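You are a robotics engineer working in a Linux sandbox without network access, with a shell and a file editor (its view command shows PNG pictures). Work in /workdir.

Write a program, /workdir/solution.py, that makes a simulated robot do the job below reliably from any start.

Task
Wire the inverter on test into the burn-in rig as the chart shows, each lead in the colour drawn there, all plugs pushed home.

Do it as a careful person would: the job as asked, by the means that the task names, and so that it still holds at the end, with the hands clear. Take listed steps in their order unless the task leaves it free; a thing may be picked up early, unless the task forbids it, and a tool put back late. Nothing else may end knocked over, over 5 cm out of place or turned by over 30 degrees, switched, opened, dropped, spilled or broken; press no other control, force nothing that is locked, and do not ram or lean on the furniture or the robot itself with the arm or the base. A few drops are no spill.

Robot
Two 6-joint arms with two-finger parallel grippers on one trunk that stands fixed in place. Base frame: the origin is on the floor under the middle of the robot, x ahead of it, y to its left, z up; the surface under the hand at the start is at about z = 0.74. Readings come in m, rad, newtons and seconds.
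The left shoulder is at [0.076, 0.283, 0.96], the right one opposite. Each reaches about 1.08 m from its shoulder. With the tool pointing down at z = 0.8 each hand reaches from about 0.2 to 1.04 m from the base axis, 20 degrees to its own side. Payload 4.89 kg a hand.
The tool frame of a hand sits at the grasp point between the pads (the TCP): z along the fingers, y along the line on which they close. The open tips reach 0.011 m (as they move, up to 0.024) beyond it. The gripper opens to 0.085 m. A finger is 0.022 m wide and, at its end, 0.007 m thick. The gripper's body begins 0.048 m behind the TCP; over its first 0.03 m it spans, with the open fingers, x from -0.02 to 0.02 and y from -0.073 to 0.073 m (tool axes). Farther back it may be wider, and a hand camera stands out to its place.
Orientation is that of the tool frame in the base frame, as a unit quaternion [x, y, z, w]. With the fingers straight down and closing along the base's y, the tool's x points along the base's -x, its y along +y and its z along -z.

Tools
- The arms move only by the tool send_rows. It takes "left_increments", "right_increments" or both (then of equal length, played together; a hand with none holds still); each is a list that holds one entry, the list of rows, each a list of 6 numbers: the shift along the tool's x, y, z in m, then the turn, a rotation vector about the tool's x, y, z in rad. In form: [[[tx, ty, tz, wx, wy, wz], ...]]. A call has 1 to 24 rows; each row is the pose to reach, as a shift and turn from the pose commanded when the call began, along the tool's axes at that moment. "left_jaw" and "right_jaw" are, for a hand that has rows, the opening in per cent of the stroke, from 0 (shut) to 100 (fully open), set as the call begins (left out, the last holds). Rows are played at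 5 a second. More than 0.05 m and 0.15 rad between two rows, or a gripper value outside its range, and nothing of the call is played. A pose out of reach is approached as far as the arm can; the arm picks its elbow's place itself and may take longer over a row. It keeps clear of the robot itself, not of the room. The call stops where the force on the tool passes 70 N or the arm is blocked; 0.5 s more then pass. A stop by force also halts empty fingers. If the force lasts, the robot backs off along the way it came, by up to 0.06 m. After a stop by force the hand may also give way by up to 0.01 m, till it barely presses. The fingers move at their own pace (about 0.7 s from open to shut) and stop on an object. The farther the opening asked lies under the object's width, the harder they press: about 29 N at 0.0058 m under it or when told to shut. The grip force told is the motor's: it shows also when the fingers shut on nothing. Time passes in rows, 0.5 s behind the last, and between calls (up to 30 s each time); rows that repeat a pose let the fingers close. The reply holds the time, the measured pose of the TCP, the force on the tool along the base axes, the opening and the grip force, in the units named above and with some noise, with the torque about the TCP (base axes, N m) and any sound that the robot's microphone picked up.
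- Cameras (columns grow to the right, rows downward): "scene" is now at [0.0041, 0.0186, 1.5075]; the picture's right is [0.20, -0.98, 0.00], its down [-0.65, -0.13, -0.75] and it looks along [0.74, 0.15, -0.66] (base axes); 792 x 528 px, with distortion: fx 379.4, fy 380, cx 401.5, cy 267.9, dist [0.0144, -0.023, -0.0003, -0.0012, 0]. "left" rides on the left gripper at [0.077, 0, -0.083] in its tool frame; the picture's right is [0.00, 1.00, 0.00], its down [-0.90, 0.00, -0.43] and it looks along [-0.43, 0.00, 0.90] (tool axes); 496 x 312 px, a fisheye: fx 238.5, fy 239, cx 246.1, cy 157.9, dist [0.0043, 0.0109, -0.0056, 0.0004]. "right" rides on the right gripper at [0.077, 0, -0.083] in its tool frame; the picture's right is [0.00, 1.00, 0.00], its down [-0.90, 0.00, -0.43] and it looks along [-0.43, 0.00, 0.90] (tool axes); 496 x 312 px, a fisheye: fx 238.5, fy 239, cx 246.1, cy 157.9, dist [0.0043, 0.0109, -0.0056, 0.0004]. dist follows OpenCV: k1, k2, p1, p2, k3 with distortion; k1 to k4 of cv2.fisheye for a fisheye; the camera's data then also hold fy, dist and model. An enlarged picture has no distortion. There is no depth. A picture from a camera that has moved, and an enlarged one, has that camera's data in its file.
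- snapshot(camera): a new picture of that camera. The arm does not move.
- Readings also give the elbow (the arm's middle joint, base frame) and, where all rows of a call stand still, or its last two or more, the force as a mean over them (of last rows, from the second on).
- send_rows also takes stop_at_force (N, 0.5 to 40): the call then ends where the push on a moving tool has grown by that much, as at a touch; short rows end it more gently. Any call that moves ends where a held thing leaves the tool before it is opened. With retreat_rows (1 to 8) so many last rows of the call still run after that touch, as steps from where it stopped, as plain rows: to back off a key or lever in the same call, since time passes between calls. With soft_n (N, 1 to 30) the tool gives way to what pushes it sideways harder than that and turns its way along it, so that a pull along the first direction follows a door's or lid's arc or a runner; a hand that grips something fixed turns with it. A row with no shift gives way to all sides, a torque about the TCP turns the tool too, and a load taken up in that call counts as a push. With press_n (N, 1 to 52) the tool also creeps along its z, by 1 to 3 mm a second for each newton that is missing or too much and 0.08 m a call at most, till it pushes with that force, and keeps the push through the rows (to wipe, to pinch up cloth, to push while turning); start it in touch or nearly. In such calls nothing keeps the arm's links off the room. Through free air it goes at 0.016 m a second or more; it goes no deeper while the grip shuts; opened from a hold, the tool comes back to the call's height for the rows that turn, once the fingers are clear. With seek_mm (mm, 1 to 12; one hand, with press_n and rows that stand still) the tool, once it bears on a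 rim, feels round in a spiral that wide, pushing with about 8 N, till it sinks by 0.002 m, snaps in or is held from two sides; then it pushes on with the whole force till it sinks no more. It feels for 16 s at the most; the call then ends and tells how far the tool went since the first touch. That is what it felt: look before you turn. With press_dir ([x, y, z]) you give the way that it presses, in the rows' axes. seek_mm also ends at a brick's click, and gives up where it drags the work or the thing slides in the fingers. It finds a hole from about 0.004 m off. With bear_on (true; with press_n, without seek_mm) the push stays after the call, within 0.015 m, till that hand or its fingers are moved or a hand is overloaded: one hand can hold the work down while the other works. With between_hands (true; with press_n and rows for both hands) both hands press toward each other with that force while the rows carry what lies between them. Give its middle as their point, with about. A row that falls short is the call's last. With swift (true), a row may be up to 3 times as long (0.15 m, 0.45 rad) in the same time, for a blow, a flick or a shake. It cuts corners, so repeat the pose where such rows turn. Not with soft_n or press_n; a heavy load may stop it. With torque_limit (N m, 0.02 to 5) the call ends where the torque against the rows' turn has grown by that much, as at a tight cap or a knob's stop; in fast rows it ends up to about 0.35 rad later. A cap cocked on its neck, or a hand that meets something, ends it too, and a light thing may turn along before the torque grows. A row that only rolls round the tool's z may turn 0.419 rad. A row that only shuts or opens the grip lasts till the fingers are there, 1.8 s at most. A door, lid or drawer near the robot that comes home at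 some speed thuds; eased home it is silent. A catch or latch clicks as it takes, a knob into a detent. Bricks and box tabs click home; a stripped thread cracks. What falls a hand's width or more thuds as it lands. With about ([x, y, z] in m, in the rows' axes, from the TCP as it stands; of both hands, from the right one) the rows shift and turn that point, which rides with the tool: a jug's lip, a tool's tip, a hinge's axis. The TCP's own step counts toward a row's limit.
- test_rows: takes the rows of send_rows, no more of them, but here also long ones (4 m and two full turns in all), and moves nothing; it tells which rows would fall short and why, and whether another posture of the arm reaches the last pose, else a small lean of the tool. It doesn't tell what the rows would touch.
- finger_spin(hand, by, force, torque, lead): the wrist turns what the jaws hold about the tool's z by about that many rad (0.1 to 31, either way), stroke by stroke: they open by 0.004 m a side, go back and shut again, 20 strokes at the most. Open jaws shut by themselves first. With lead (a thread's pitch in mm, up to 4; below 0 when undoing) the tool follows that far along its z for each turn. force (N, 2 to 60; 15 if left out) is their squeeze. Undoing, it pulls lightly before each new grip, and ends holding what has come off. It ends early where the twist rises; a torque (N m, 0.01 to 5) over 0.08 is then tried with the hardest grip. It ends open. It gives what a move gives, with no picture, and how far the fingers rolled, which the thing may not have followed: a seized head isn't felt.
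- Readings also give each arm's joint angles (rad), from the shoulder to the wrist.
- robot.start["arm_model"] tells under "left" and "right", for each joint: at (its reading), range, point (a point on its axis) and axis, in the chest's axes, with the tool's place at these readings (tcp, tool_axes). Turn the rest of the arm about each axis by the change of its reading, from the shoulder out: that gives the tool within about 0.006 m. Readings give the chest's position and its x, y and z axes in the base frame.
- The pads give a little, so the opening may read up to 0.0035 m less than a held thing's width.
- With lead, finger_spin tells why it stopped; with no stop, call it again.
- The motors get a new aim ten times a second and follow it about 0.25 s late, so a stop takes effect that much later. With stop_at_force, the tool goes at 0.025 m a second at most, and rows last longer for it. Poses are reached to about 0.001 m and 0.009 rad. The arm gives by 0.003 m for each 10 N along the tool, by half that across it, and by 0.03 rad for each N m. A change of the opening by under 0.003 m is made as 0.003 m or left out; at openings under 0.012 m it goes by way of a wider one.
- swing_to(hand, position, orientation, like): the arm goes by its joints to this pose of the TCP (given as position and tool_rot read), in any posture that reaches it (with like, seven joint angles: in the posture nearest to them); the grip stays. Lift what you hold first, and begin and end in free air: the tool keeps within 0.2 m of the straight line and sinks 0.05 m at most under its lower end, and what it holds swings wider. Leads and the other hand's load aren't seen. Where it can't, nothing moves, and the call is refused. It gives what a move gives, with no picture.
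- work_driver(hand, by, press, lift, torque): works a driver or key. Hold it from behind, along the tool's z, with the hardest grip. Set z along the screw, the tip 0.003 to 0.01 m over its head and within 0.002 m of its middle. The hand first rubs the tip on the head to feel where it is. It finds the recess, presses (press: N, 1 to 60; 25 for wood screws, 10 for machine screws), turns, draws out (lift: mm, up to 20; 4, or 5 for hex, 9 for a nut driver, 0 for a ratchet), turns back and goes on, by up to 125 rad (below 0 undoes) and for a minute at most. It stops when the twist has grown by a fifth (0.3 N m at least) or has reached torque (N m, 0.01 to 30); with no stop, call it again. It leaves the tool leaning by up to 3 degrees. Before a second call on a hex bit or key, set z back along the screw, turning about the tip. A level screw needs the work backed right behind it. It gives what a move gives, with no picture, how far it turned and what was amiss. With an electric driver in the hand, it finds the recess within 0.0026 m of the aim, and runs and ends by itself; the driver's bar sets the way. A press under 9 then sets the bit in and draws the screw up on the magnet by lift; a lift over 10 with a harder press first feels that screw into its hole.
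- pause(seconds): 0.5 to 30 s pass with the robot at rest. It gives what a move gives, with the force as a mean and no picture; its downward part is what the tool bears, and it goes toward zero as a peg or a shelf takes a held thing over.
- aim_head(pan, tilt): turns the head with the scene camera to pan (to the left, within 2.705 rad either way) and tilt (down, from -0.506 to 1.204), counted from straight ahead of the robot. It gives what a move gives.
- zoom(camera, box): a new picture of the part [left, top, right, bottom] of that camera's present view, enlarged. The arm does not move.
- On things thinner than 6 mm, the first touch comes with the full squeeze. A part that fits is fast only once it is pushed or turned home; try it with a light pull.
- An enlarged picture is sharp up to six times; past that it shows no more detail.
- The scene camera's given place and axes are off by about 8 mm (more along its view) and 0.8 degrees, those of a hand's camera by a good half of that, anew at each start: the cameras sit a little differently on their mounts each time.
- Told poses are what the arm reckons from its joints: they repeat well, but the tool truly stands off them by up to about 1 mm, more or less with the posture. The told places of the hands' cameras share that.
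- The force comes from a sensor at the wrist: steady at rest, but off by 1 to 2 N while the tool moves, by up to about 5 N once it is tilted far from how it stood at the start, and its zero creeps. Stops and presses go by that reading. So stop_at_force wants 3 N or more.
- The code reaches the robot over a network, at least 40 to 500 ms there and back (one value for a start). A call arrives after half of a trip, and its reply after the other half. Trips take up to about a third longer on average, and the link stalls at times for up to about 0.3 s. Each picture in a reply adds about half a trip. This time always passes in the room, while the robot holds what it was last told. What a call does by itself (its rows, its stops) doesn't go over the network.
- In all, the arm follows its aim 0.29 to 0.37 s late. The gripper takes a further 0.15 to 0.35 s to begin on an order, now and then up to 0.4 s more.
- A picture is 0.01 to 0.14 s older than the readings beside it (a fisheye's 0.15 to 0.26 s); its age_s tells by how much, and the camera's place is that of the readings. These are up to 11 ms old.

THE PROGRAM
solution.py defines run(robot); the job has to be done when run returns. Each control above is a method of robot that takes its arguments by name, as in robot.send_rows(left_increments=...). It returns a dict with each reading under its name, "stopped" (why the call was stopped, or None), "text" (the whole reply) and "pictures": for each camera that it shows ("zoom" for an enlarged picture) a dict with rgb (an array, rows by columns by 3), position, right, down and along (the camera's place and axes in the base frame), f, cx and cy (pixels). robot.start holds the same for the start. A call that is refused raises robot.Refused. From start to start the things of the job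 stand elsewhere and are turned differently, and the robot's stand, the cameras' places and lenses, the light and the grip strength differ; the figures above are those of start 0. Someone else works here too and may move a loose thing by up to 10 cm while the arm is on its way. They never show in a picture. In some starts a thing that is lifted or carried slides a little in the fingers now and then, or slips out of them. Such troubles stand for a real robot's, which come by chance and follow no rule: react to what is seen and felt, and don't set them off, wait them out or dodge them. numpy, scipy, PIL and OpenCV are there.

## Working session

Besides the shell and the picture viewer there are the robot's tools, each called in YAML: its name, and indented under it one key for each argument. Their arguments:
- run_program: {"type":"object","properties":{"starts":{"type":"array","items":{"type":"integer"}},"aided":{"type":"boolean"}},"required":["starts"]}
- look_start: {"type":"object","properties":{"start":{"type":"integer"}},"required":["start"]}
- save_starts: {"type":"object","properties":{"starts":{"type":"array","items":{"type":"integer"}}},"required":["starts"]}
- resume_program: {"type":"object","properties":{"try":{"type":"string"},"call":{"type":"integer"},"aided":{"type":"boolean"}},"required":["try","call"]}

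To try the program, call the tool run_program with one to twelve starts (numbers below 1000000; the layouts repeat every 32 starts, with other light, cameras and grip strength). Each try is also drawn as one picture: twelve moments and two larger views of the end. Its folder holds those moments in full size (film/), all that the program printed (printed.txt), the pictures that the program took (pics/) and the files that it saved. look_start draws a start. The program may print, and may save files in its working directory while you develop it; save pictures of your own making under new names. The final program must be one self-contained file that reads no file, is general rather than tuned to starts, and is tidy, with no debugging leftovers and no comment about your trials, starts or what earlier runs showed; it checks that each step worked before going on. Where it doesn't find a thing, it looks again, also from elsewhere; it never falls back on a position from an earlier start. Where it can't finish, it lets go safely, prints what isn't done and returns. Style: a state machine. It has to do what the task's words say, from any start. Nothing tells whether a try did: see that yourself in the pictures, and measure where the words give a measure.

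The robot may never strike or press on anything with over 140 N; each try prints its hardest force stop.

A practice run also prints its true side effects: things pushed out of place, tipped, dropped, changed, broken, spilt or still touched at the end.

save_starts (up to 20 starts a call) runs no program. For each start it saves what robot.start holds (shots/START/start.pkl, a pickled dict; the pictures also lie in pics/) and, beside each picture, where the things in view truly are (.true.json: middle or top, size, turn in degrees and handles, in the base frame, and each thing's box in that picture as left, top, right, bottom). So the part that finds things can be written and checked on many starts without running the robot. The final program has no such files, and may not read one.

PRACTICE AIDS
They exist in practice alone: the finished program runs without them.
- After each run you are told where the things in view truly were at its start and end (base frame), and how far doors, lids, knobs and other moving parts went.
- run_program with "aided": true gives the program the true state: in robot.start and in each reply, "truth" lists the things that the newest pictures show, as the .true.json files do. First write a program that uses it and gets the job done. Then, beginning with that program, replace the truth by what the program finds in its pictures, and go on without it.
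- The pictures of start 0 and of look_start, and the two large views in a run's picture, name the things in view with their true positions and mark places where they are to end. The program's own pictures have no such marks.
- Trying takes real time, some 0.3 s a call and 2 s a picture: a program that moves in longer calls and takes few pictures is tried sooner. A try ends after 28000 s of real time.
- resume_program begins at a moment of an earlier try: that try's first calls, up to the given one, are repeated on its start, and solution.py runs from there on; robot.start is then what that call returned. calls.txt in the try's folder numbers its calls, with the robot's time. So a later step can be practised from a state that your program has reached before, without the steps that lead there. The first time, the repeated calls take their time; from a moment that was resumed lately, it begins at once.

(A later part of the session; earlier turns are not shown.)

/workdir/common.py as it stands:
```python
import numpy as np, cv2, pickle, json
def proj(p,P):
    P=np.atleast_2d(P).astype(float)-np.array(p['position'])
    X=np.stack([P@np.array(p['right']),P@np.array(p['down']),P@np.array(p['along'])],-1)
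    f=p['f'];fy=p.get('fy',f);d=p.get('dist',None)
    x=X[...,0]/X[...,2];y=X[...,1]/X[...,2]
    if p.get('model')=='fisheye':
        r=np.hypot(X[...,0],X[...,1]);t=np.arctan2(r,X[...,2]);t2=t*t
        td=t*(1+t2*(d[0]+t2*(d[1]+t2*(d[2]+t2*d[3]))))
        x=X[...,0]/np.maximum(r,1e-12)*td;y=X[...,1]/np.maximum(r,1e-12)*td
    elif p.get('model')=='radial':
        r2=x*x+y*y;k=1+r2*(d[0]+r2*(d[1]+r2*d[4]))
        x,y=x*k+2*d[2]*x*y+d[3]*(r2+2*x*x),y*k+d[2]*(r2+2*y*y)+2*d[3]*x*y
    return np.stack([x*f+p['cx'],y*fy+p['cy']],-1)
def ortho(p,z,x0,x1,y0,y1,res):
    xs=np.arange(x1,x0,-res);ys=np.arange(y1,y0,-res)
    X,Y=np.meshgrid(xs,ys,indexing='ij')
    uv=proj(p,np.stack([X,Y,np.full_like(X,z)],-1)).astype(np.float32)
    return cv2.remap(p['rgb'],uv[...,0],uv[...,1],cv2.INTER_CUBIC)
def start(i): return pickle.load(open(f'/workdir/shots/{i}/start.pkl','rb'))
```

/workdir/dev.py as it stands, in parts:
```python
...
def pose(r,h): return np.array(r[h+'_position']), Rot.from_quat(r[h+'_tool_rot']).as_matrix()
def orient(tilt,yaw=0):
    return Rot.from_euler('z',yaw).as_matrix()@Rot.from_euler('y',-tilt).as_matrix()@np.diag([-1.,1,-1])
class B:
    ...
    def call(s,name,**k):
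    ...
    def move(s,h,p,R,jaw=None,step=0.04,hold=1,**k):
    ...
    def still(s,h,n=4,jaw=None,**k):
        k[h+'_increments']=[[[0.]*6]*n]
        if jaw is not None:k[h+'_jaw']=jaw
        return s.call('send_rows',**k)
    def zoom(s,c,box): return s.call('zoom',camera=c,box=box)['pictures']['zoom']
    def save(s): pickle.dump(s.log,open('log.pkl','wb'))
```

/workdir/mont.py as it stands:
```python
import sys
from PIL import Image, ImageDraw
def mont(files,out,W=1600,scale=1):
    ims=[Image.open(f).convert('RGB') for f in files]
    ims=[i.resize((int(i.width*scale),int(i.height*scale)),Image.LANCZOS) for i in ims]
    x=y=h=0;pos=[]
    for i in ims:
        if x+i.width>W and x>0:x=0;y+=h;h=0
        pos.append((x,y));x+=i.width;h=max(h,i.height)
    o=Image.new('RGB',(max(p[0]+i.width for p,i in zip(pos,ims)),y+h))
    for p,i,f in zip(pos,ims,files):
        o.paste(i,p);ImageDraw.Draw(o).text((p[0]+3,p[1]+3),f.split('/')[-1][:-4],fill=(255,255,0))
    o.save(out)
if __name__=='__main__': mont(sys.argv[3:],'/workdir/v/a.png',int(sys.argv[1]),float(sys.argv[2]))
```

View /workdir/v/a.png

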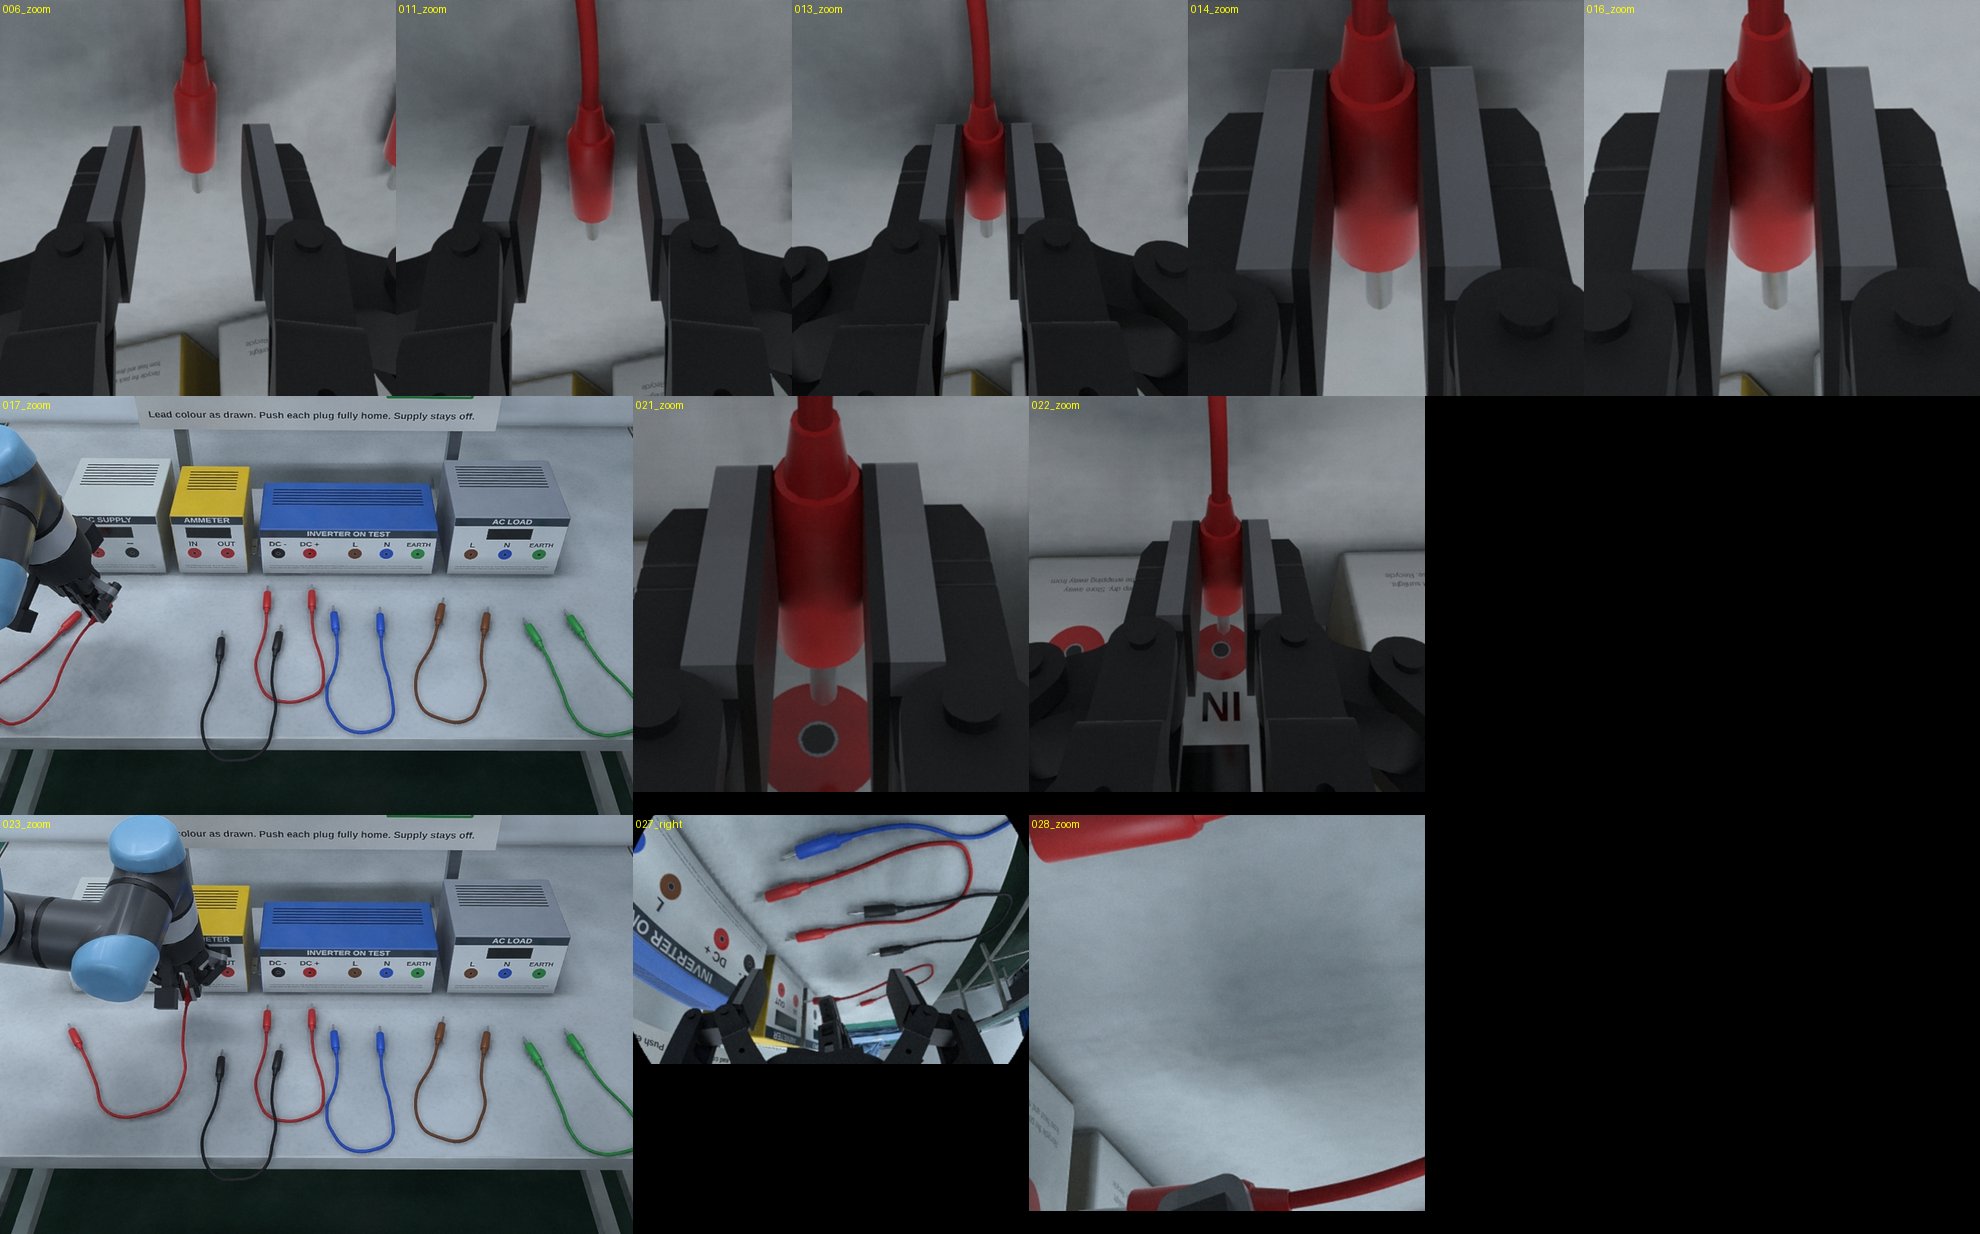

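```bash
cd /workdir && cat > solution.py <<'E'
import sys; sys.path.insert(0,'/workdir')
from dev import *
def run(robot):
    b=B(robot); h='left'
    b.r=robot.pause(seconds=0.5)
    p,R=pose(b.r,h)
    def step(d,**k):
        v=R.T@np.array(d)
        return b.call('send_rows',left_increments=[[[*map(float,v),0,0,0]]*3],**k)
    step([0.008,-0.0003,0.0015])
    b.zoom(h,[205,180,287,262])
    for i in range(16):
        r=step([0.002,0,0])
        if i%2==1:
            b.zoom(h,[205,180,287,262]); print([(t['centre'],t.get('tilt'),t.get('yaw')) for t in b.log[-1][2]['truth'] if 'plug' in t['name'] and t['centre'][2]>0.76])
        if abs(r['left_ft_force'][0])>40:break
    step([-0.002,0,0])
    b.still(h,4,jaw=28)
    b.zoom(h,[205,180,287,262])
    step([0,0,0.04])
    b.zoom(h,[166,130,326,290])
    b.move(h,[0.6,0.45,1.0],orient(0))
    b.zoom('scene',[230,190,560,410])
    b.zoom('scene',[270,220,402,308])
    b.save()
E
```

```text
(no output)
```

resume_program:
  try: "005_start0"
  call: 20
  aided: true

```text
start 0: the program ran to its end; ended at 50 s after 35 calls; force stops 0; side effects: none; picture: runs/006_start0/film.png
truly, at the start (base frame, m): red test lead middle [0.571, 0.361, 0.743]; red banana plug middle [0.684, 0.341, 0.746], turned -116.0 degrees; red banana plug middle [0.656, 0.284, 0.746], turned -116.0 degrees; black test lead middle [0.533, 0.096, 0.744]; black banana plug middle [0.637, 0.132, 0.746], turned -88.0 degrees; black banana plug middle [0.648, 0.056, 0.746], turned -97.0 degrees; red test lead middle [0.616, 0.039, 0.743]; red banana plug middle [0.724, 0.075, 0.746], turned -89.0 degrees; red banana plug middle [0.727, 0.011, 0.746], turned -89.0 degrees; brown test lead middle [0.587, -0.172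, 0.743]; brown banana plug middle [0.702, -0.171, 0.746], turned -106.0 degrees; brown banana plug middle [0.685, -0.232, 0.746], turned -106.0 degrees; blue test lead middle [0.573, -0.053, 0.743]; blue banana plug middle [0.685, -0.021, 0.746], turned -86.0 degrees; blue banana plug middle [0.682, -0.085, 0.746], turned -91.0 degrees; green test lead middle [0.566, -0.353, 0.743]
truly, at the end (base frame, m): red test lead middle [0.622, 0.229, 0.743]; red banana plug middle [0.689, 0.341, 0.746], turned -56.0 degrees; red banana plug middle [0.755, 0.186, 0.746], turned -95.0 degrees; black test lead middle [0.533, 0.096, 0.744]; black banana plug middle [0.637, 0.132, 0.746], turned -88.0 degrees; black banana plug middle [0.648, 0.056, 0.746], turned -97.0 degrees; red test lead middle [0.616, 0.039, 0.743]; red banana plug middle [0.724, 0.075, 0.746], turned -89.0 degrees; red banana plug middle [0.727, 0.011, 0.746], turned -89.0 degrees; brown test lead middle [0.587, -0.172, 0.743]; brown banana plug middle [0.702, -0.171, 0.746], turned -106.0 degrees; brown banana plug middle [0.685, -0.232, 0.746], turned -106.0 degrees; blue test lead middle [0.573, -0.053, 0.743]; blue banana plug middle [0.685, -0.021, 0.746], turned -86.0 degrees; blue banana plug middle [0.682, -0.085, 0.746], turned -91.0 degrees; green test lead middle [0.566, -0.353, 0.743]
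8, -0.4, -0.7] w 0.0122 28.5 None []
7 send_rows {} t 26.4 real 1.8 [0.742, 0.184, 0.8071] [-0.003, 0.993, 0.001, 0.122] F [-10.2, -0.3, 1.3] w 0.0122 28.7 None []
[([0.755, 0.184, 0.785], 90, -90.0)]
9 send_rows {} t 27.8 real 1.4 [0.742, 0.1839, 0.807] [-0.004, 0.993, 0.001, 0.121] F [-13.2, 1.0, 1.5] w 0.0122 28.9 None []
10 send_rows {} t 29.0 real 2.0 [0.7422, 0.1839, 0.8069] [-0.004, 0.993, 0.002, 0.118] F [-17.9, 1.5, 1.3] w 0.0122 28.7 None []
[([0.755, 0.184, 0.784], 90, -90.0)]
12 send_rows {} t 30.4 real 1.9 [0.7426, 0.1836, 0.8059] [-0.004, 0.993, 0.002, 0.114] F [-22.9, 0.9, 0.0] w 0.0122 28.6 None []
13 send_rows {} t 31.6 real 1.9 [0.7439, 0.1837, 0.8056] [-0.003, 0.994, 0.001, 0.112] F [-25.8, 0.2, -0.2] w 0.0122 28.8 None []
[([0.755, 0.184, 0.783], 92, -90.0)]
15 send_rows {} t 33.0 real 2.0 [0.7454, 0.1837, 0.8053] [-0.004, 0.994, 0.001, 0.112] F [-27.4, -0.2, 0.2] w 0.0122 28.7 None []
16 send_rows {} t 34.3 real 2.2 [0.7467, 0.1835, 0.8046] [-0.004, 0.994, 0.002, 0.111] F [-29.2, 1.3, -0.8] w 0.0122 29.0 None []
[([0.755, 0.183, 0.783], 94, -90.0)]
18 send_rows {} t 35.6 real 1.9 [0.7482, 0.1839, 0.8046] [-0.003, 0.994, 0.001, 0.109] F [-30.1, -0.4, -1.1] w 0.0122 29.2 None []
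19 send_rows {} t 36.9 real 1.9 [0.7499, 0.1837, 0.8041] [-0.004, 0.994, 0.002, 0.109] F [-30.4, 1.9, -1.6] w 0.0122 28.8 None []
[([0.755, 0.183, 0.782], 95, -90.0)]
21 send_rows {} t 38.2 real 2.1 [0.7517, 0.1836, 0.8036] [-0.004, 0.994, 0.002, 0.108] F [-31.3, 1.4, -2.3] w 0.0115 29.4 None []
22 send_rows {} t 39.5 real 2.4 [0.7546, 0.1838, 0.8037] [-0.003, 0.994, 0.001, 0.109] F [-29.8, -0.3, -2.1] w 0.0115 29.0 None []
[([0.755, 0.184, 0.781], 96, -91.0)]
24 send_rows {} t 40.9 real 1.9 [0.7568, 0.1837, 0.8038] [-0.004, 0.994, 0.002, 0.11] F [-27.9, 1.1, -2.3] w 0.0115 28.7 None []
25 send_rows {} t 42.1 real 1.7 [0.7586, 0.1838, 0.8038] [-0.004, 0.994, 0.002, 0.11] F [-27.6, 1.2, -2.8] w 0.0115 29.2 None []
[([0.755, 0.183, 0.781], 97, -91.0)]
27 send_rows {} t 43.5 real 1.9 [0.7585, 0.1838, 0.8037] [-0.004, 0.994, 0.002, 0.112] F [-22.7, 1.1, -3.4] w 0.0115 28.6 None []
28 send_rows {'left_jaw': 28} t 45.7 real 2.7 [0.7584, 0.184, 0.8038] [-0.004, 0.994, 0.001, 0.112] F [-0.5, 0.6, 0.4] w 0.0237 0.0 None []
30 send_rows {} t 47.1 real 0.9 [0.7658, 0.1844, 0.8475] [-0.004, 0.992, 0.001, 0.125] F [-0.4, -0.4, -0.4] w 0.0237 0.0 None []
32 send_rows {} t 49.8 real 1.9 [0.6008, 0.4508, 0.9999] [0.001, 1.0, -0.002, 0.0] F [0.1, -0.7, -0.5] w 0.0237 0.0 None []
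```

```bash
cd /workdir && d=$(ls -d runs/* | tail -1); python3 mont.py 2000 0.8 $(ls $d/pics/*zoom.png | tail -n 13)
```

```text
(no output)
```

View /workdir/v/a.png

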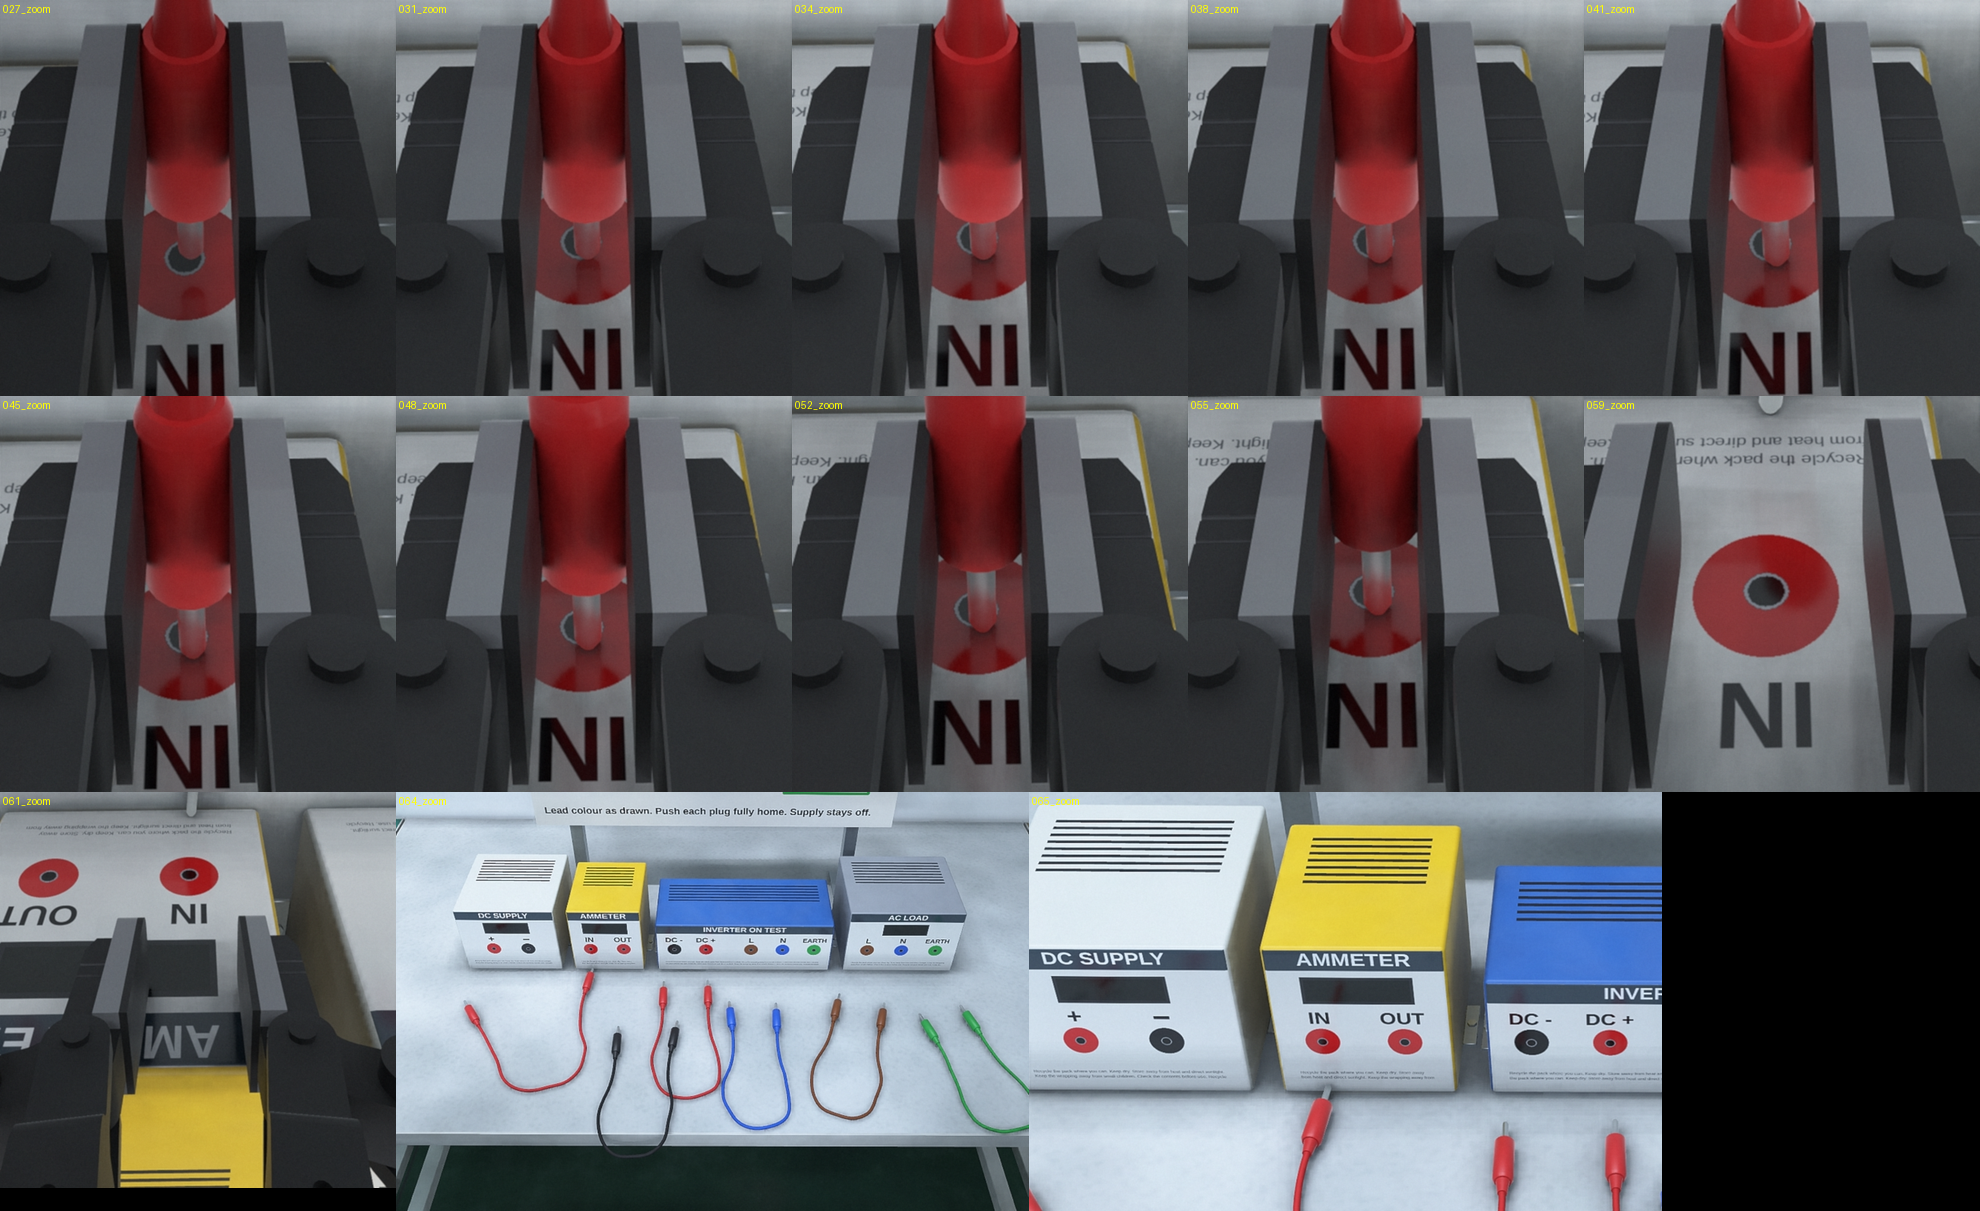

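```bash
cd /workdir && sed -i 's/step(\[0.008,-0.0003,0.0015\])/step([0.008,-0.0012,-0.0012])/; s/range(16)/range(18)/; s/>40:break/>26:break/' solution.py
```

```text
(no output)
```

resume_program:
  try: "005_start0"
  call: 20
  aided: true

```text
start 0: the program ran to its end; ended at 50 s after 35 calls; force stops 0; side effects: none; picture: runs/007_start0/film.png
truly, at the start (base frame, m): red test lead middle [0.571, 0.361, 0.743]; red banana plug middle [0.684, 0.341, 0.746], turned -116.0 degrees; red banana plug middle [0.656, 0.284, 0.746], turned -116.0 degrees; black test lead middle [0.533, 0.096, 0.744]; black banana plug middle [0.637, 0.132, 0.746], turned -88.0 degrees; black banana plug middle [0.648, 0.056, 0.746], turned -97.0 degrees; red test lead middle [0.616, 0.039, 0.743]; red banana plug middle [0.724, 0.075, 0.746], turned -89.0 degrees; red banana plug middle [0.727, 0.011, 0.746], turned -89.0 degrees; brown test lead middle [0.587, -0.172, 0.743]; brown banana plug middle [0.702, -0.171, 0.746], turned -106.0 degrees; brown banana plug middle [0.685, -0.232, 0.746], turned -106.0 degrees; blue test lead middle [0.573, -0.053, 0.743]; blue banana plug middle [0.685, -0.021, 0.746], turned -86.0 degrees; blue banana plug middle [0.682, -0.085, 0.746], turned -91.0 degrees; green test lead middle [0.566, -0.353, 0.743]
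truly, at the end (base frame, m): red test lead middle [0.634, 0.223, 0.753]; red banana plug middle [0.689, 0.341, 0.746], turned -53.0 degrees; red banana plug middle [0.771, 0.183, 0.782], turned -90.0 degrees; black test lead middle [0.533, 0.096, 0.744]; black banana plug middle [0.637, 0.132, 0.746], turned -88.0 degrees; black banana plug middle [0.648, 0.056, 0.746], turned -97.0 degrees; red test lead middle [0.616, 0.039, 0.743]; red banana plug middle [0.724, 0.075, 0.746], turned -89.0 degrees; red banana plug middle [0.727, 0.011, 0.746], turned -89.0 degrees; brown test lead middle [0.587, -0.172, 0.743]; brown banana plug middle [0.702, -0.171, 0.746], turned -106.0 degrees; brown banana plug middle [0.685, -0.232, 0.746], turned -106.0 degrees; blue test lead middle [0.573, -0.053, 0.743]; blue banana plug middle [0.685, -0.021, 0.746], turned -86.0 degrees; blue banana plug middle [0.682, -0.085, 0.746], turned -91.0 degrees; green test lead middle [0.566, -0.353, 0.743]
 [-0.4, -0.1, -0.1] w 0.0122 28.4 None []
7 send_rows {} t 26.4 real 2.0 [0.7442, 0.1832, 0.8044] [-0.003, 0.992, 0.0, 0.125] F [-0.9, -0.6, -0.8] w 0.0122 28.6 None []
[([0.758, 0.183, 0.782], 90, -90.0)]
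9 send_rows {} t 27.8 real 2.1 [0.7457, 0.183, 0.8045] [-0.003, 0.992, 0.001, 0.125] F [-2.6, 0.0, -0.2] w 0.0122 28.5 None []
10 send_rows {} t 29.0 real 2.0 [0.7471, 0.183, 0.8044] [-0.004, 0.992, 0.001, 0.124] F [-5.8, -0.1, 0.6] w 0.0122 28.9 None []
[([0.76, 0.183, 0.782], 90, -90.0)]
12 send_rows {} t 30.4 real 2.1 [0.749, 0.1829, 0.8046] [-0.004, 0.992, 0.001, 0.125] F [-4.9, -0.1, -0.1] w 0.0122 28.9 None []
13 send_rows {} t 31.6 real 2.0 [0.7511, 0.183, 0.8045] [-0.004, 0.992, 0.001, 0.125] F [-5.2, 0.4, -0.3] w 0.0122 28.6 None []
[([0.764, 0.183, 0.782], 90, -90.0)]
15 send_rows {} t 33.0 real 1.9 [0.7515, 0.1829, 0.8045] [-0.004, 0.992, 0.001, 0.123] F [-8.7, 0.2, 0.8] w 0.0122 28.4 None []
16 send_rows {} t 34.2 real 1.8 [0.7524, 0.183, 0.8046] [-0.004, 0.993, 0.001, 0.122] F [-10.6, 0.2, 1.8] w 0.0122 28.7 None []
[([0.766, 0.183, 0.782], 90, -90.0)]
18 send_rows {} t 35.6 real 1.9 [0.7532, 0.1829, 0.8046] [-0.004, 0.993, 0.002, 0.12] F [-14.2, 0.4, 2.2] w 0.0122 29.1 None []
19 send_rows {} t 36.8 real 2.1 [0.756, 0.1829, 0.8039] [-0.004, 0.993, 0.002, 0.119] F [-14.4, 1.0, 1.4] w 0.0122 28.8 None []
[([0.769, 0.183, 0.782], 91, -90.0)]
21 send_rows {} t 38.2 real 1.9 [0.7578, 0.1829, 0.8041] [-0.004, 0.993, 0.002, 0.119] F [-15.0, 0.4, 0.5] w 0.0122 28.8 None ['heard: snap']
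22 send_rows {} t 39.5 real 1.7 [0.7583, 0.1829, 0.8041] [-0.003, 0.993, 0.002, 0.117] F [-18.7, 0.7, 1.1] w 0.0122 29.0 None []
[([0.771, 0.183, 0.782], 91, -90.0)]
24 send_rows {} t 40.8 real 1.6 [0.7584, 0.1829, 0.8043] [-0.003, 0.994, 0.003, 0.113] F [-24.5, 1.4, 2.6] w 0.0122 28.7 None []
25 send_rows {} t 42.1 real 1.9 [0.7601, 0.1829, 0.8041] [-0.002, 0.994, 0.003, 0.112] F [-26.4, 1.0, 2.3] w 0.0122 29.2 None []
[([0.771, 0.183, 0.782], 90, -90.0)]
27 send_rows {} t 43.4 real 1.9 [0.7602, 0.183, 0.804] [-0.003, 0.993, 0.002, 0.116] F [-19.2, 0.6, 1.5] w 0.0122 28.9 None []
28 send_rows {'left_jaw': 28} t 45.7 real 2.3 [0.7601, 0.1831, 0.804] [-0.002, 0.993, 0.002, 0.115] F [-0.6, -0.4, 0.1] w 0.0237 0.1 None []
30 send_rows {} t 47.1 real 0.8 [0.7661, 0.1839, 0.8451] [-0.002, 0.992, 0.002, 0.124] F [-0.3, -0.6, -0.5] w 0.0237 0.0 None []
32 send_rows {} t 49.8 real 2.0 [0.6001, 0.45, 0.9987] [-0.002, 1.0, -0.001, 0.0] F [0.4, -0.3, -0.5] w 0.0237 0.0 None []
```

```bash
cd /workdir && d=$(ls -d runs/* | tail -1); head -8 $d/printed.txt; python3 mont.py 2000 0.8 $(ls $d/pics/*zoom.png | tail -n 13)
```

```text
1 send_rows {} t 21.2 real 2.8 [0.7363, 0.1834, 0.8049] [-0.004, 0.992, 0.001, 0.126] F [0.1, 0.1, 0.2] w 0.0122 28.9 None []
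3 send_rows {} t 22.5 real 2.2 [0.7384, 0.1834, 0.8048] [-0.004, 0.992, 0.001, 0.126] F [0.5, -0.2, 0.2] w 0.0122 28.4 None []
4 send_rows {} t 23.8 real 2.0 [0.7402, 0.1835, 0.8046] [-0.004, 0.992, 0.001, 0.126] F [-0.2, 0.5, -0.7] w 0.0122 29.7 None []
[([0.754, 0.183, 0.782], 90, -90.0)]
6 send_rows {} t 25.1 real 1.9 [0.7425, 0.1834, 0.8047] [-0.004, 0.992, 0.001, 0.126] F [-0.4, -0.1, -0.1] w 0.0122 28.4 None []
7 send_rows {} t 26.4 real 2.0 [0.7442, 0.1832, 0.8044] [-0.003, 0.992, 0.0, 0.125] F [-0.9, -0.6, -0.8] w 0.0122 28.6 None []
[([0.758, 0.183, 0.782], 90, -90.0)]
9 send_rows {} t 27.8 real 2.1 [0.7457, 0.183, 0.8045] [-0.003, 0.992, 0.001, 0.125] F [-2.6, 0.0, -0.2] w 0.0122 28.5 None []
```

View /workdir/v/a.png

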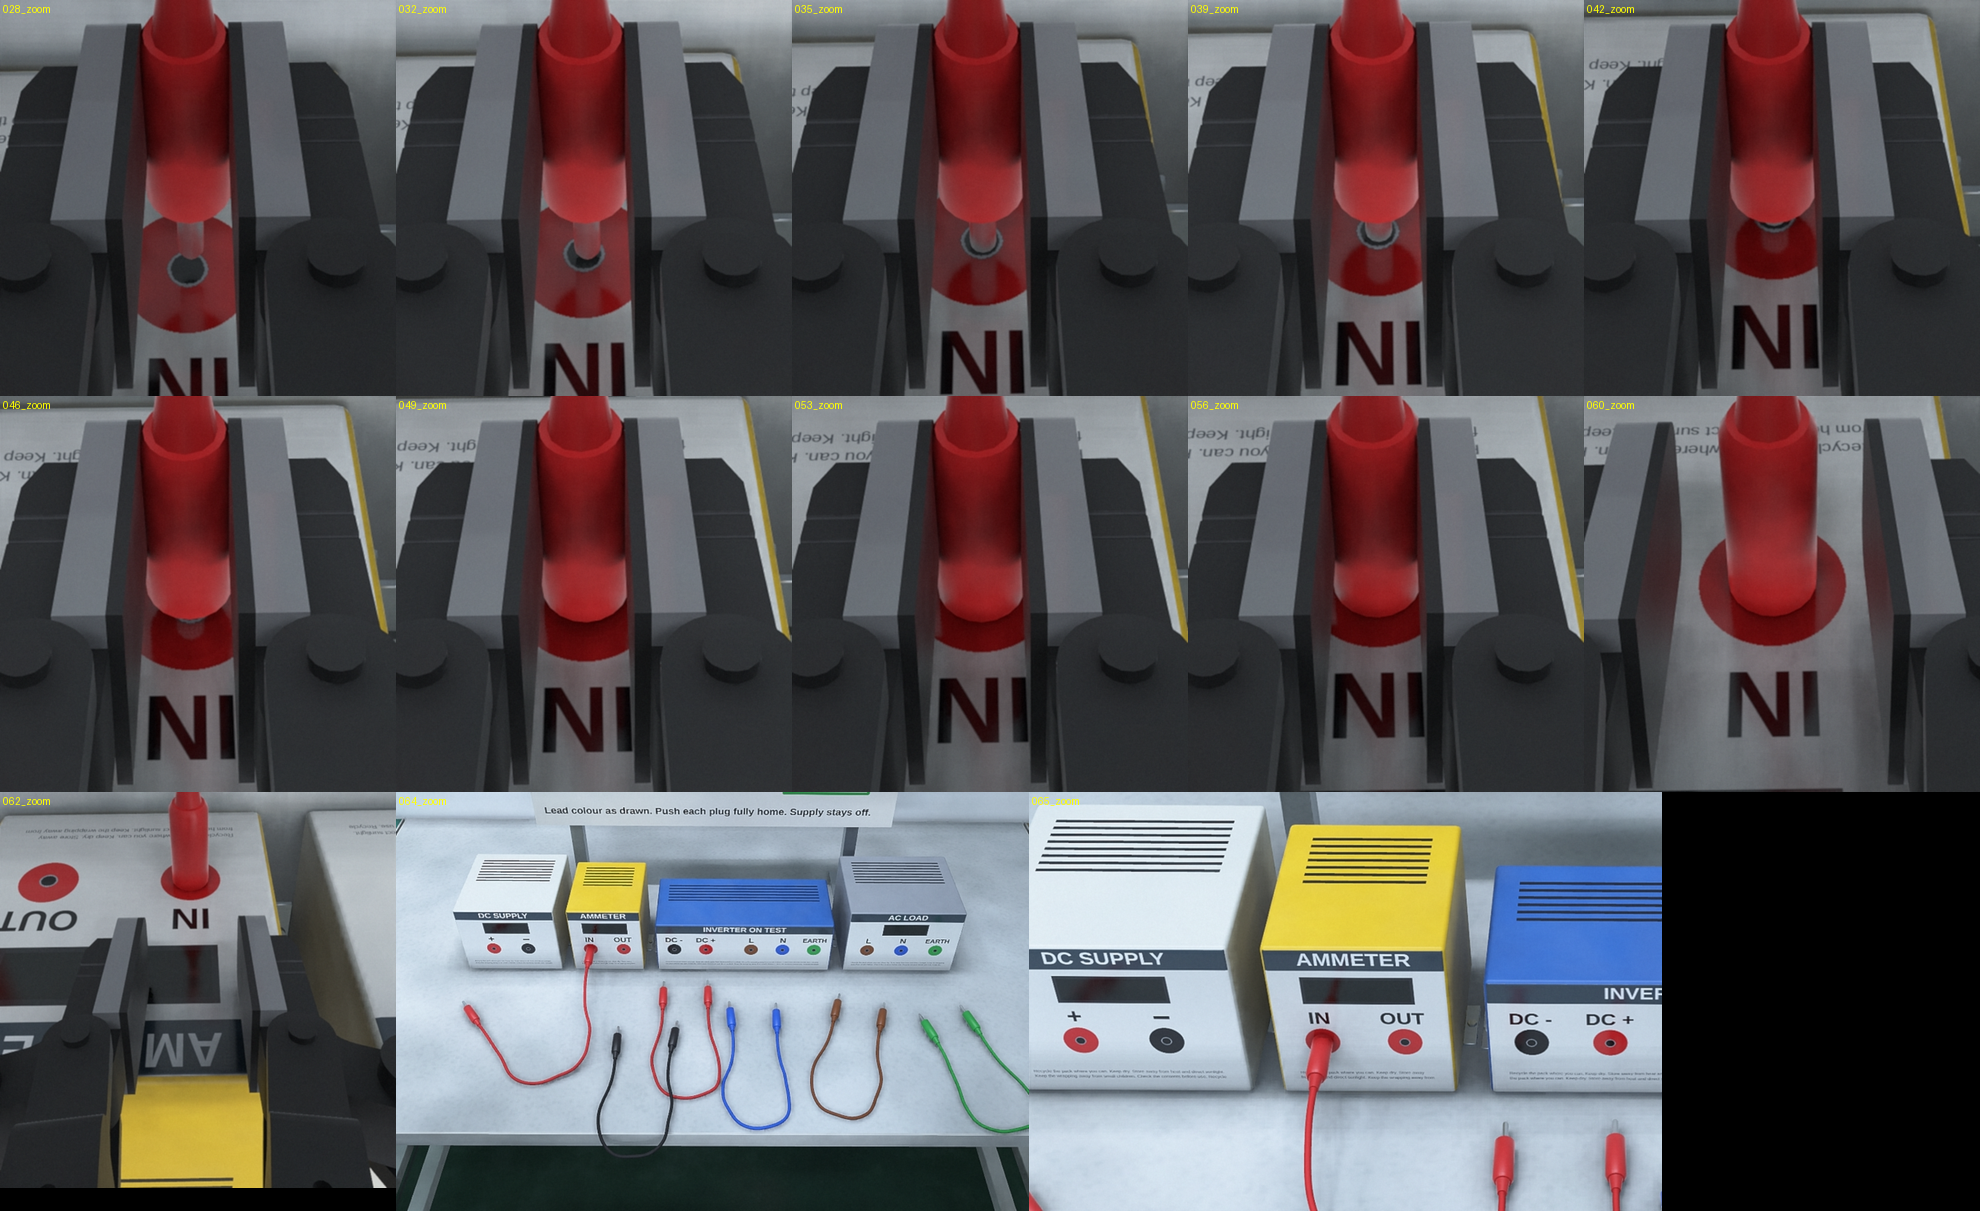

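```bash
cd /workdir && cat > solution.py <<'E'
import sys; sys.path.insert(0,'/workdir')
from dev import *
import io,contextlib
def run(robot):
    b=B(robot); h='left'
    b.r=robot.pause(seconds=0.5)
    p,R=pose(b.r,h)
    tip0=np.array([0.7705,p[1]-0.0,0.7832]); tip0=p+np.array([0.0413,0,-0.0223]); tt=R.T@(tip0-p)
    hole=np.array([0.783,0.183,0.782])
    def go(off,pitch=0,**k):
        Rn=orient(0.25+pitch); return b.move(h,hole+off-Rn@tt,Rn,**k)
    out=[]
    for dy,dz,pi in [(0,0.001,0),(0,0.0015,0),(0,0.002,0),(0,-0.001,0),(0,-0.0015,0),(0,-0.002,0),(0.001,0,0),(0.0015,0,0),(0.002,0,0),(-0.0015,0,0),(-0.002,0,0),(0,0,0.09),(0,0,-0.09),(0,0,0.18)]:
        with contextlib.redirect_stdout(io.StringIO()):
            go(np.array([-0.004,dy,dz]),pi); r0=go(np.array([-0.004,dy,dz]),pi)
            r=go(np.array([0.009,dy,dz]),pi,stop_at_force=9,step=0.002,hold=0)
            r=b.still(h,2)
            P,Q=pose(r,h); P0,Q0=pose(r0,h)
            go(np.array([-0.005,dy,dz]),pi,step=0.005)
        print(dy,dz,pi,'from',((P0+Q0@tt-hole)*1000).round(1),'to',((P+Q@tt-hole)*1000).round(1),r['left_ft_force'],r['left_wrist_torque'])
    go(np.array([-0.002,0.002,0.0025]))
    b.zoom(h,[205,180,287,262])
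    b.still(h,3,press_n=20,seek_mm=5,press_dir=[float(x) for x in orient(0.25).T@[1,0,0]])
    b.zoom(h,[205,180,287,262])
    b.save()
E
```

```text
(no output)
```

resume_program:
  try: "005_start0"
  call: 20

```text
start 0: the program ran to its end; ended at 121 s after 75 calls; force stops 0; side effects: rig red feed lead b is still touched; picture: runs/008_start0/film.png
truly, at the start (base frame, m): red test lead middle [0.571, 0.361, 0.743]; red banana plug middle [0.684, 0.341, 0.746], turned -116.0 degrees; red banana plug middle [0.656, 0.284, 0.746], turned -116.0 degrees; black test lead middle [0.533, 0.096, 0.744]; black banana plug middle [0.637, 0.132, 0.746], turned -88.0 degrees; black banana plug middle [0.648, 0.056, 0.746], turned -97.0 degrees; red test lead middle [0.616, 0.039, 0.743]; red banana plug middle [0.724, 0.075, 0.746], turned -89.0 degrees; red banana plug middle [0.727, 0.011, 0.746], turned -89.0 degrees; brown test lead middle [0.587, -0.172, 0.743]; brown banana plug middle [0.702, -0.171, 0.746], turned -106.0 degrees; brown banana plug middle [0.685, -0.232, 0.746], turned -106.0 degrees; blue test lead middle [0.573, -0.053, 0.743]; blue banana plug middle [0.685, -0.021, 0.746], turned -86.0 degrees; blue banana plug middle [0.682, -0.085, 0.746], turned -91.0 degrees; green test lead middle [0.566, -0.353, 0.743]
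truly, at the end (base frame, m): red test lead middle [0.635, 0.221, 0.754]; red banana plug middle [0.689, 0.341, 0.746], turned -48.0 degrees; red banana plug middle [0.771, 0.183, 0.782], turned -90.0 degrees; black test lead middle [0.533, 0.096, 0.744]; black banana plug middle [0.637, 0.132, 0.746], turned -88.0 degrees; black banana plug middle [0.648, 0.056, 0.746], turned -97.0 degrees; red test lead middle [0.616, 0.039, 0.743]; red banana plug middle [0.724, 0.075, 0.746], turned -89.0 degrees; red banana plug middle [0.727, 0.011, 0.746], turned -89.0 degrees; brown test lead middle [0.587, -0.172, 0.743]; brown banana plug middle [0.702, -0.171, 0.746], turned -106.0 degrees; brown banana plug middle [0.685, -0.232, 0.746], turned -106.0 degrees; blue test lead middle [0.573, -0.053, 0.743]; blue banana plug middle [0.685, -0.021, 0.746], turned -86.0 degrees; blue banana plug middle [0.682, -0.085, 0.746], turned -91.0 degrees; green test lead middle [0.566, -0.353, 0.743]
0 0.001 0 from [-3.5 -0.9  1.7] to [7.7 0.2 0.3] [-4.2, 1.2, -0.8] [-0.08, 0.11, -0.03]
0 0.0015 0 from [-4.2  0.5  0.6] to [8.3 0.1 1. ] [-5.4, 0.0, -2.1] [0.05, -0.06, 0.0]
0 0.002 0 from [-3.1  0.5  2.1] to [7.8 0.3 1.5] [-5.2, 0.0, -0.4] [0.05, -0.01, 0.01]
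0 -0.001 0 from [-3.4  0.2 -1. ] to [-0.1 -0.1 -1. ] [-0.6, -0.5, -0.2] [0.09, -0.07, -0.01]
0 -0.0015 0 from [-3.8 -0.3 -2.1] to [ 0.2 -0.2 -0.8] [-0.8, -0.4, -1.0] [0.07, -0.09, 0.0]
0 -0.002 0 from [-4.1 -0.  -2.2] to [ 0.2 -0.1 -1.9] [-0.8, 0.5, 0.4] [-0.05, -0.05, -0.04]
0.001 0 0 from [-4.9  0.7 -0. ] to [ 8.2  0.4 -0.2] [-4.9, -1.7, -1.2] [-0.07, 0.03, -0.1]
0.0015 0 0 from [-4.1  1.8 -0.2] to [7.5 0.4 0.1] [-5.0, 0.1, 0.5] [-0.11, 0.08, -0.08]
0.002 0 0 from [-3.9  1.3  0.6] to [ 7.   0.5 -0. ] [-4.2, -3.2, -0.2] [0.0, 0.12, -0.14]
-0.0015 0 0 from [-4.  -1.   0.3] to [ 0.2 -1.8 -0.4] [0.2, -0.1, 0.5] [0.02, 0.05, -0.01]
-0.002 0 0 from [-3.8 -2.   0.2] to [ 0.1 -2.2 -0.7] [-0.1, 0.6, 0.3] [-0.07, 0.1, -0.04]
0 0 0.09 from [-3.7 -0.1 -0.4] to [ 5.8 -0.1  0.2] [0.1, -0.1, 0.2] [0.04, -0.02, -0.02]
0 0 -0.09 from [-4.2  0.1 -0.3] to [ 7.4  0.1 -0.9] [-7.3, 0.6, 1.3] [0.09, 0.04, 0.04]
0 0 0.18 from [-4.1  0.2  0.6] to [ 4.6 -0.1 -0.4] [0.1, 0.4, -0.3] [-0.01, 0.02, -0.02]
71 send_rows {} t 112.6 real 1.9 [0.7394, 0.1847, 0.8062] [-0.001, 0.992, -0.002, 0.123] F [-0.5, -0.2, -0.4] w 0.0115 28.7 None []
73 send_rows {'press_n': 20, 'seek_mm': 5, 'press_dir': [-0.9689124217106447, 0.0, 0.24740395925452294]} t 121.2 real 17.0 [0.761, 0.1839, 0.8043] [0.002, 0.998, -0.01, 0.054] F [-1.0, -0.6, 0.9] w 0.0115 28.8 stopped in row 3 (left hand): it sank and bears again, or is held from two sides; the commanded pose is now the measured one ['the left tool went since the first touch: [0.0193, -0.0009, -0.0018]', 'heard: snap', 'stopped in row 3 (left hand): it sank and bears again, or is held from two sides; the commanded pose is now the measured one']
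```

```bash
cd /workdir && python3 - <<'E'
from PIL import Image
a=Image.open('runs/005_start0/pics/016_zoom.png').crop((140,0,330,400)).resize((570,1200),Image.BICUBIC)
b=Image.open('runs/005_start0/pics/021_zoom.png').crop((140,0,330,496)).resize((460,1200),Image.BICUBIC)
c=Image.open('runs/005_start0/pics/027_right.png').crop((170,170,330,312)).resize((800,710),Image.BICUBIC)
o=Image.new('RGB',(1830,1200));o.paste(a,(0,0));o.paste(b,(570,0));o.paste(c,(1030,0));o.save('v/a.png')
E
cat > t3.py <<'E'
from vis import *; import pickle
from scipy.spatial.transform import Rotation as Rot
np.set_printoptions(precision=5,suppress=True)
import common
for i in (0,1,2,3):
    s=common.start(i)
    for h in ('left','right'):
        R=Rot.from_quat(s[h+'_tool_rot']).as_matrix(); p=s['pictures'][h]
        print(R.T@(p['position']-s[h+'_position']),R.T@p['along'],R.T@p['right'],p['f'],p['cx'],p['cy'])
    print(s['pictures']['scene']['position'],s['pictures']['scene']['f'],s['head pan, tilt'],s['left_position'],s['right_position'])
P=np.array([[common.start(i)[h+'_position'] for h in ('left','right')] for i in range(32)]);print(P.min(0),P.max(0))
print([common.start(i)['left_tool_rot'] for i in range(0,32,5)])
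E
python3 t3.py
```

```text
[ 0.07753 -0.00029 -0.08286] [-0.4296  -0.00064  0.90306] [0.0007 1.     0.001 ] 238.5 246.1 157.9
[ 0.0767  0.0005 -0.0827] [-0.4297  0.0003  0.9029] [-0.0001  1.     -0.0003] 238.5 246.1 157.9
[0.0041 0.0186 1.5075] 379.4 [0.204, 0.721] [0.7138, 0.3618, 1.0167] [0.5628, -0.2586, 1.0274]
[ 0.0776 -0.0004 -0.083 ] [-0.4309 -0.0007  0.9025] [0.0009 1.     0.0011] 238.5 246.1 157.9
[ 0.0766   0.00091 -0.0827 ] [-0.4303  -0.00044  0.9027 ] [0.0023 1.     0.0015] 238.5 246.1 157.9
[0.0043 0.0043 1.5045] 417.7 [0.049, 0.754] [0.6973, 0.3252, 1.0265] [0.5355, -0.1649, 1.054]
[ 0.0767 -0.0011 -0.0827] [-0.4294 -0.0009  0.9031] [-0.0006  1.      0.0008] 238.5 246.1 157.9
[ 0.0773   0.00073 -0.0826 ] [-0.4306  -0.00059  0.9026 ] [-0.0006  1.      0.0003] 238.5 246.1 157.9
[ 0.0002 -0.0101  1.4985] 372.8 [-0.115, 0.82] [0.5947, 0.2668, 1.1172] [0.6716, -0.3702, 1.0917]
[ 0.0762  0.0001 -0.083 ] [-0.4309 -0.0014  0.9024] [-0.0018  1.      0.0007] 238.5 246.1 157.9
[ 0.079    0.00046 -0.0821 ] [-0.4311 -0.002   0.9023] [-0.0018  1.      0.0014] 238.5 246.1 157.9
[-0.0003 -0.012   1.4981] 350.5 [-0.14, 0.826] [0.5748, 0.2082, 1.1038] [0.5185, -0.2129, 1.0527]
[[ 0.5006  0.1542  1.015 ]
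 [ 0.5045 -0.3712  1.0217]] [[ 0.7138  0.3703  1.123 ]
 [ 0.7109 -0.0827  1.1208]]
[[0.001, 1.0, 0.001, 0.001], [0.0, 1.0, 0.0, 0.0], [-0.001, 1.0, -0.001, 0.0], [0.0, 1.0, 0.0, 0.0], [0.001, 1.0, -0.001, 0.001], [0.0, 1.0, 0.001, 0.001], [0.0, 1.0, 0.0, 0.0]]
```

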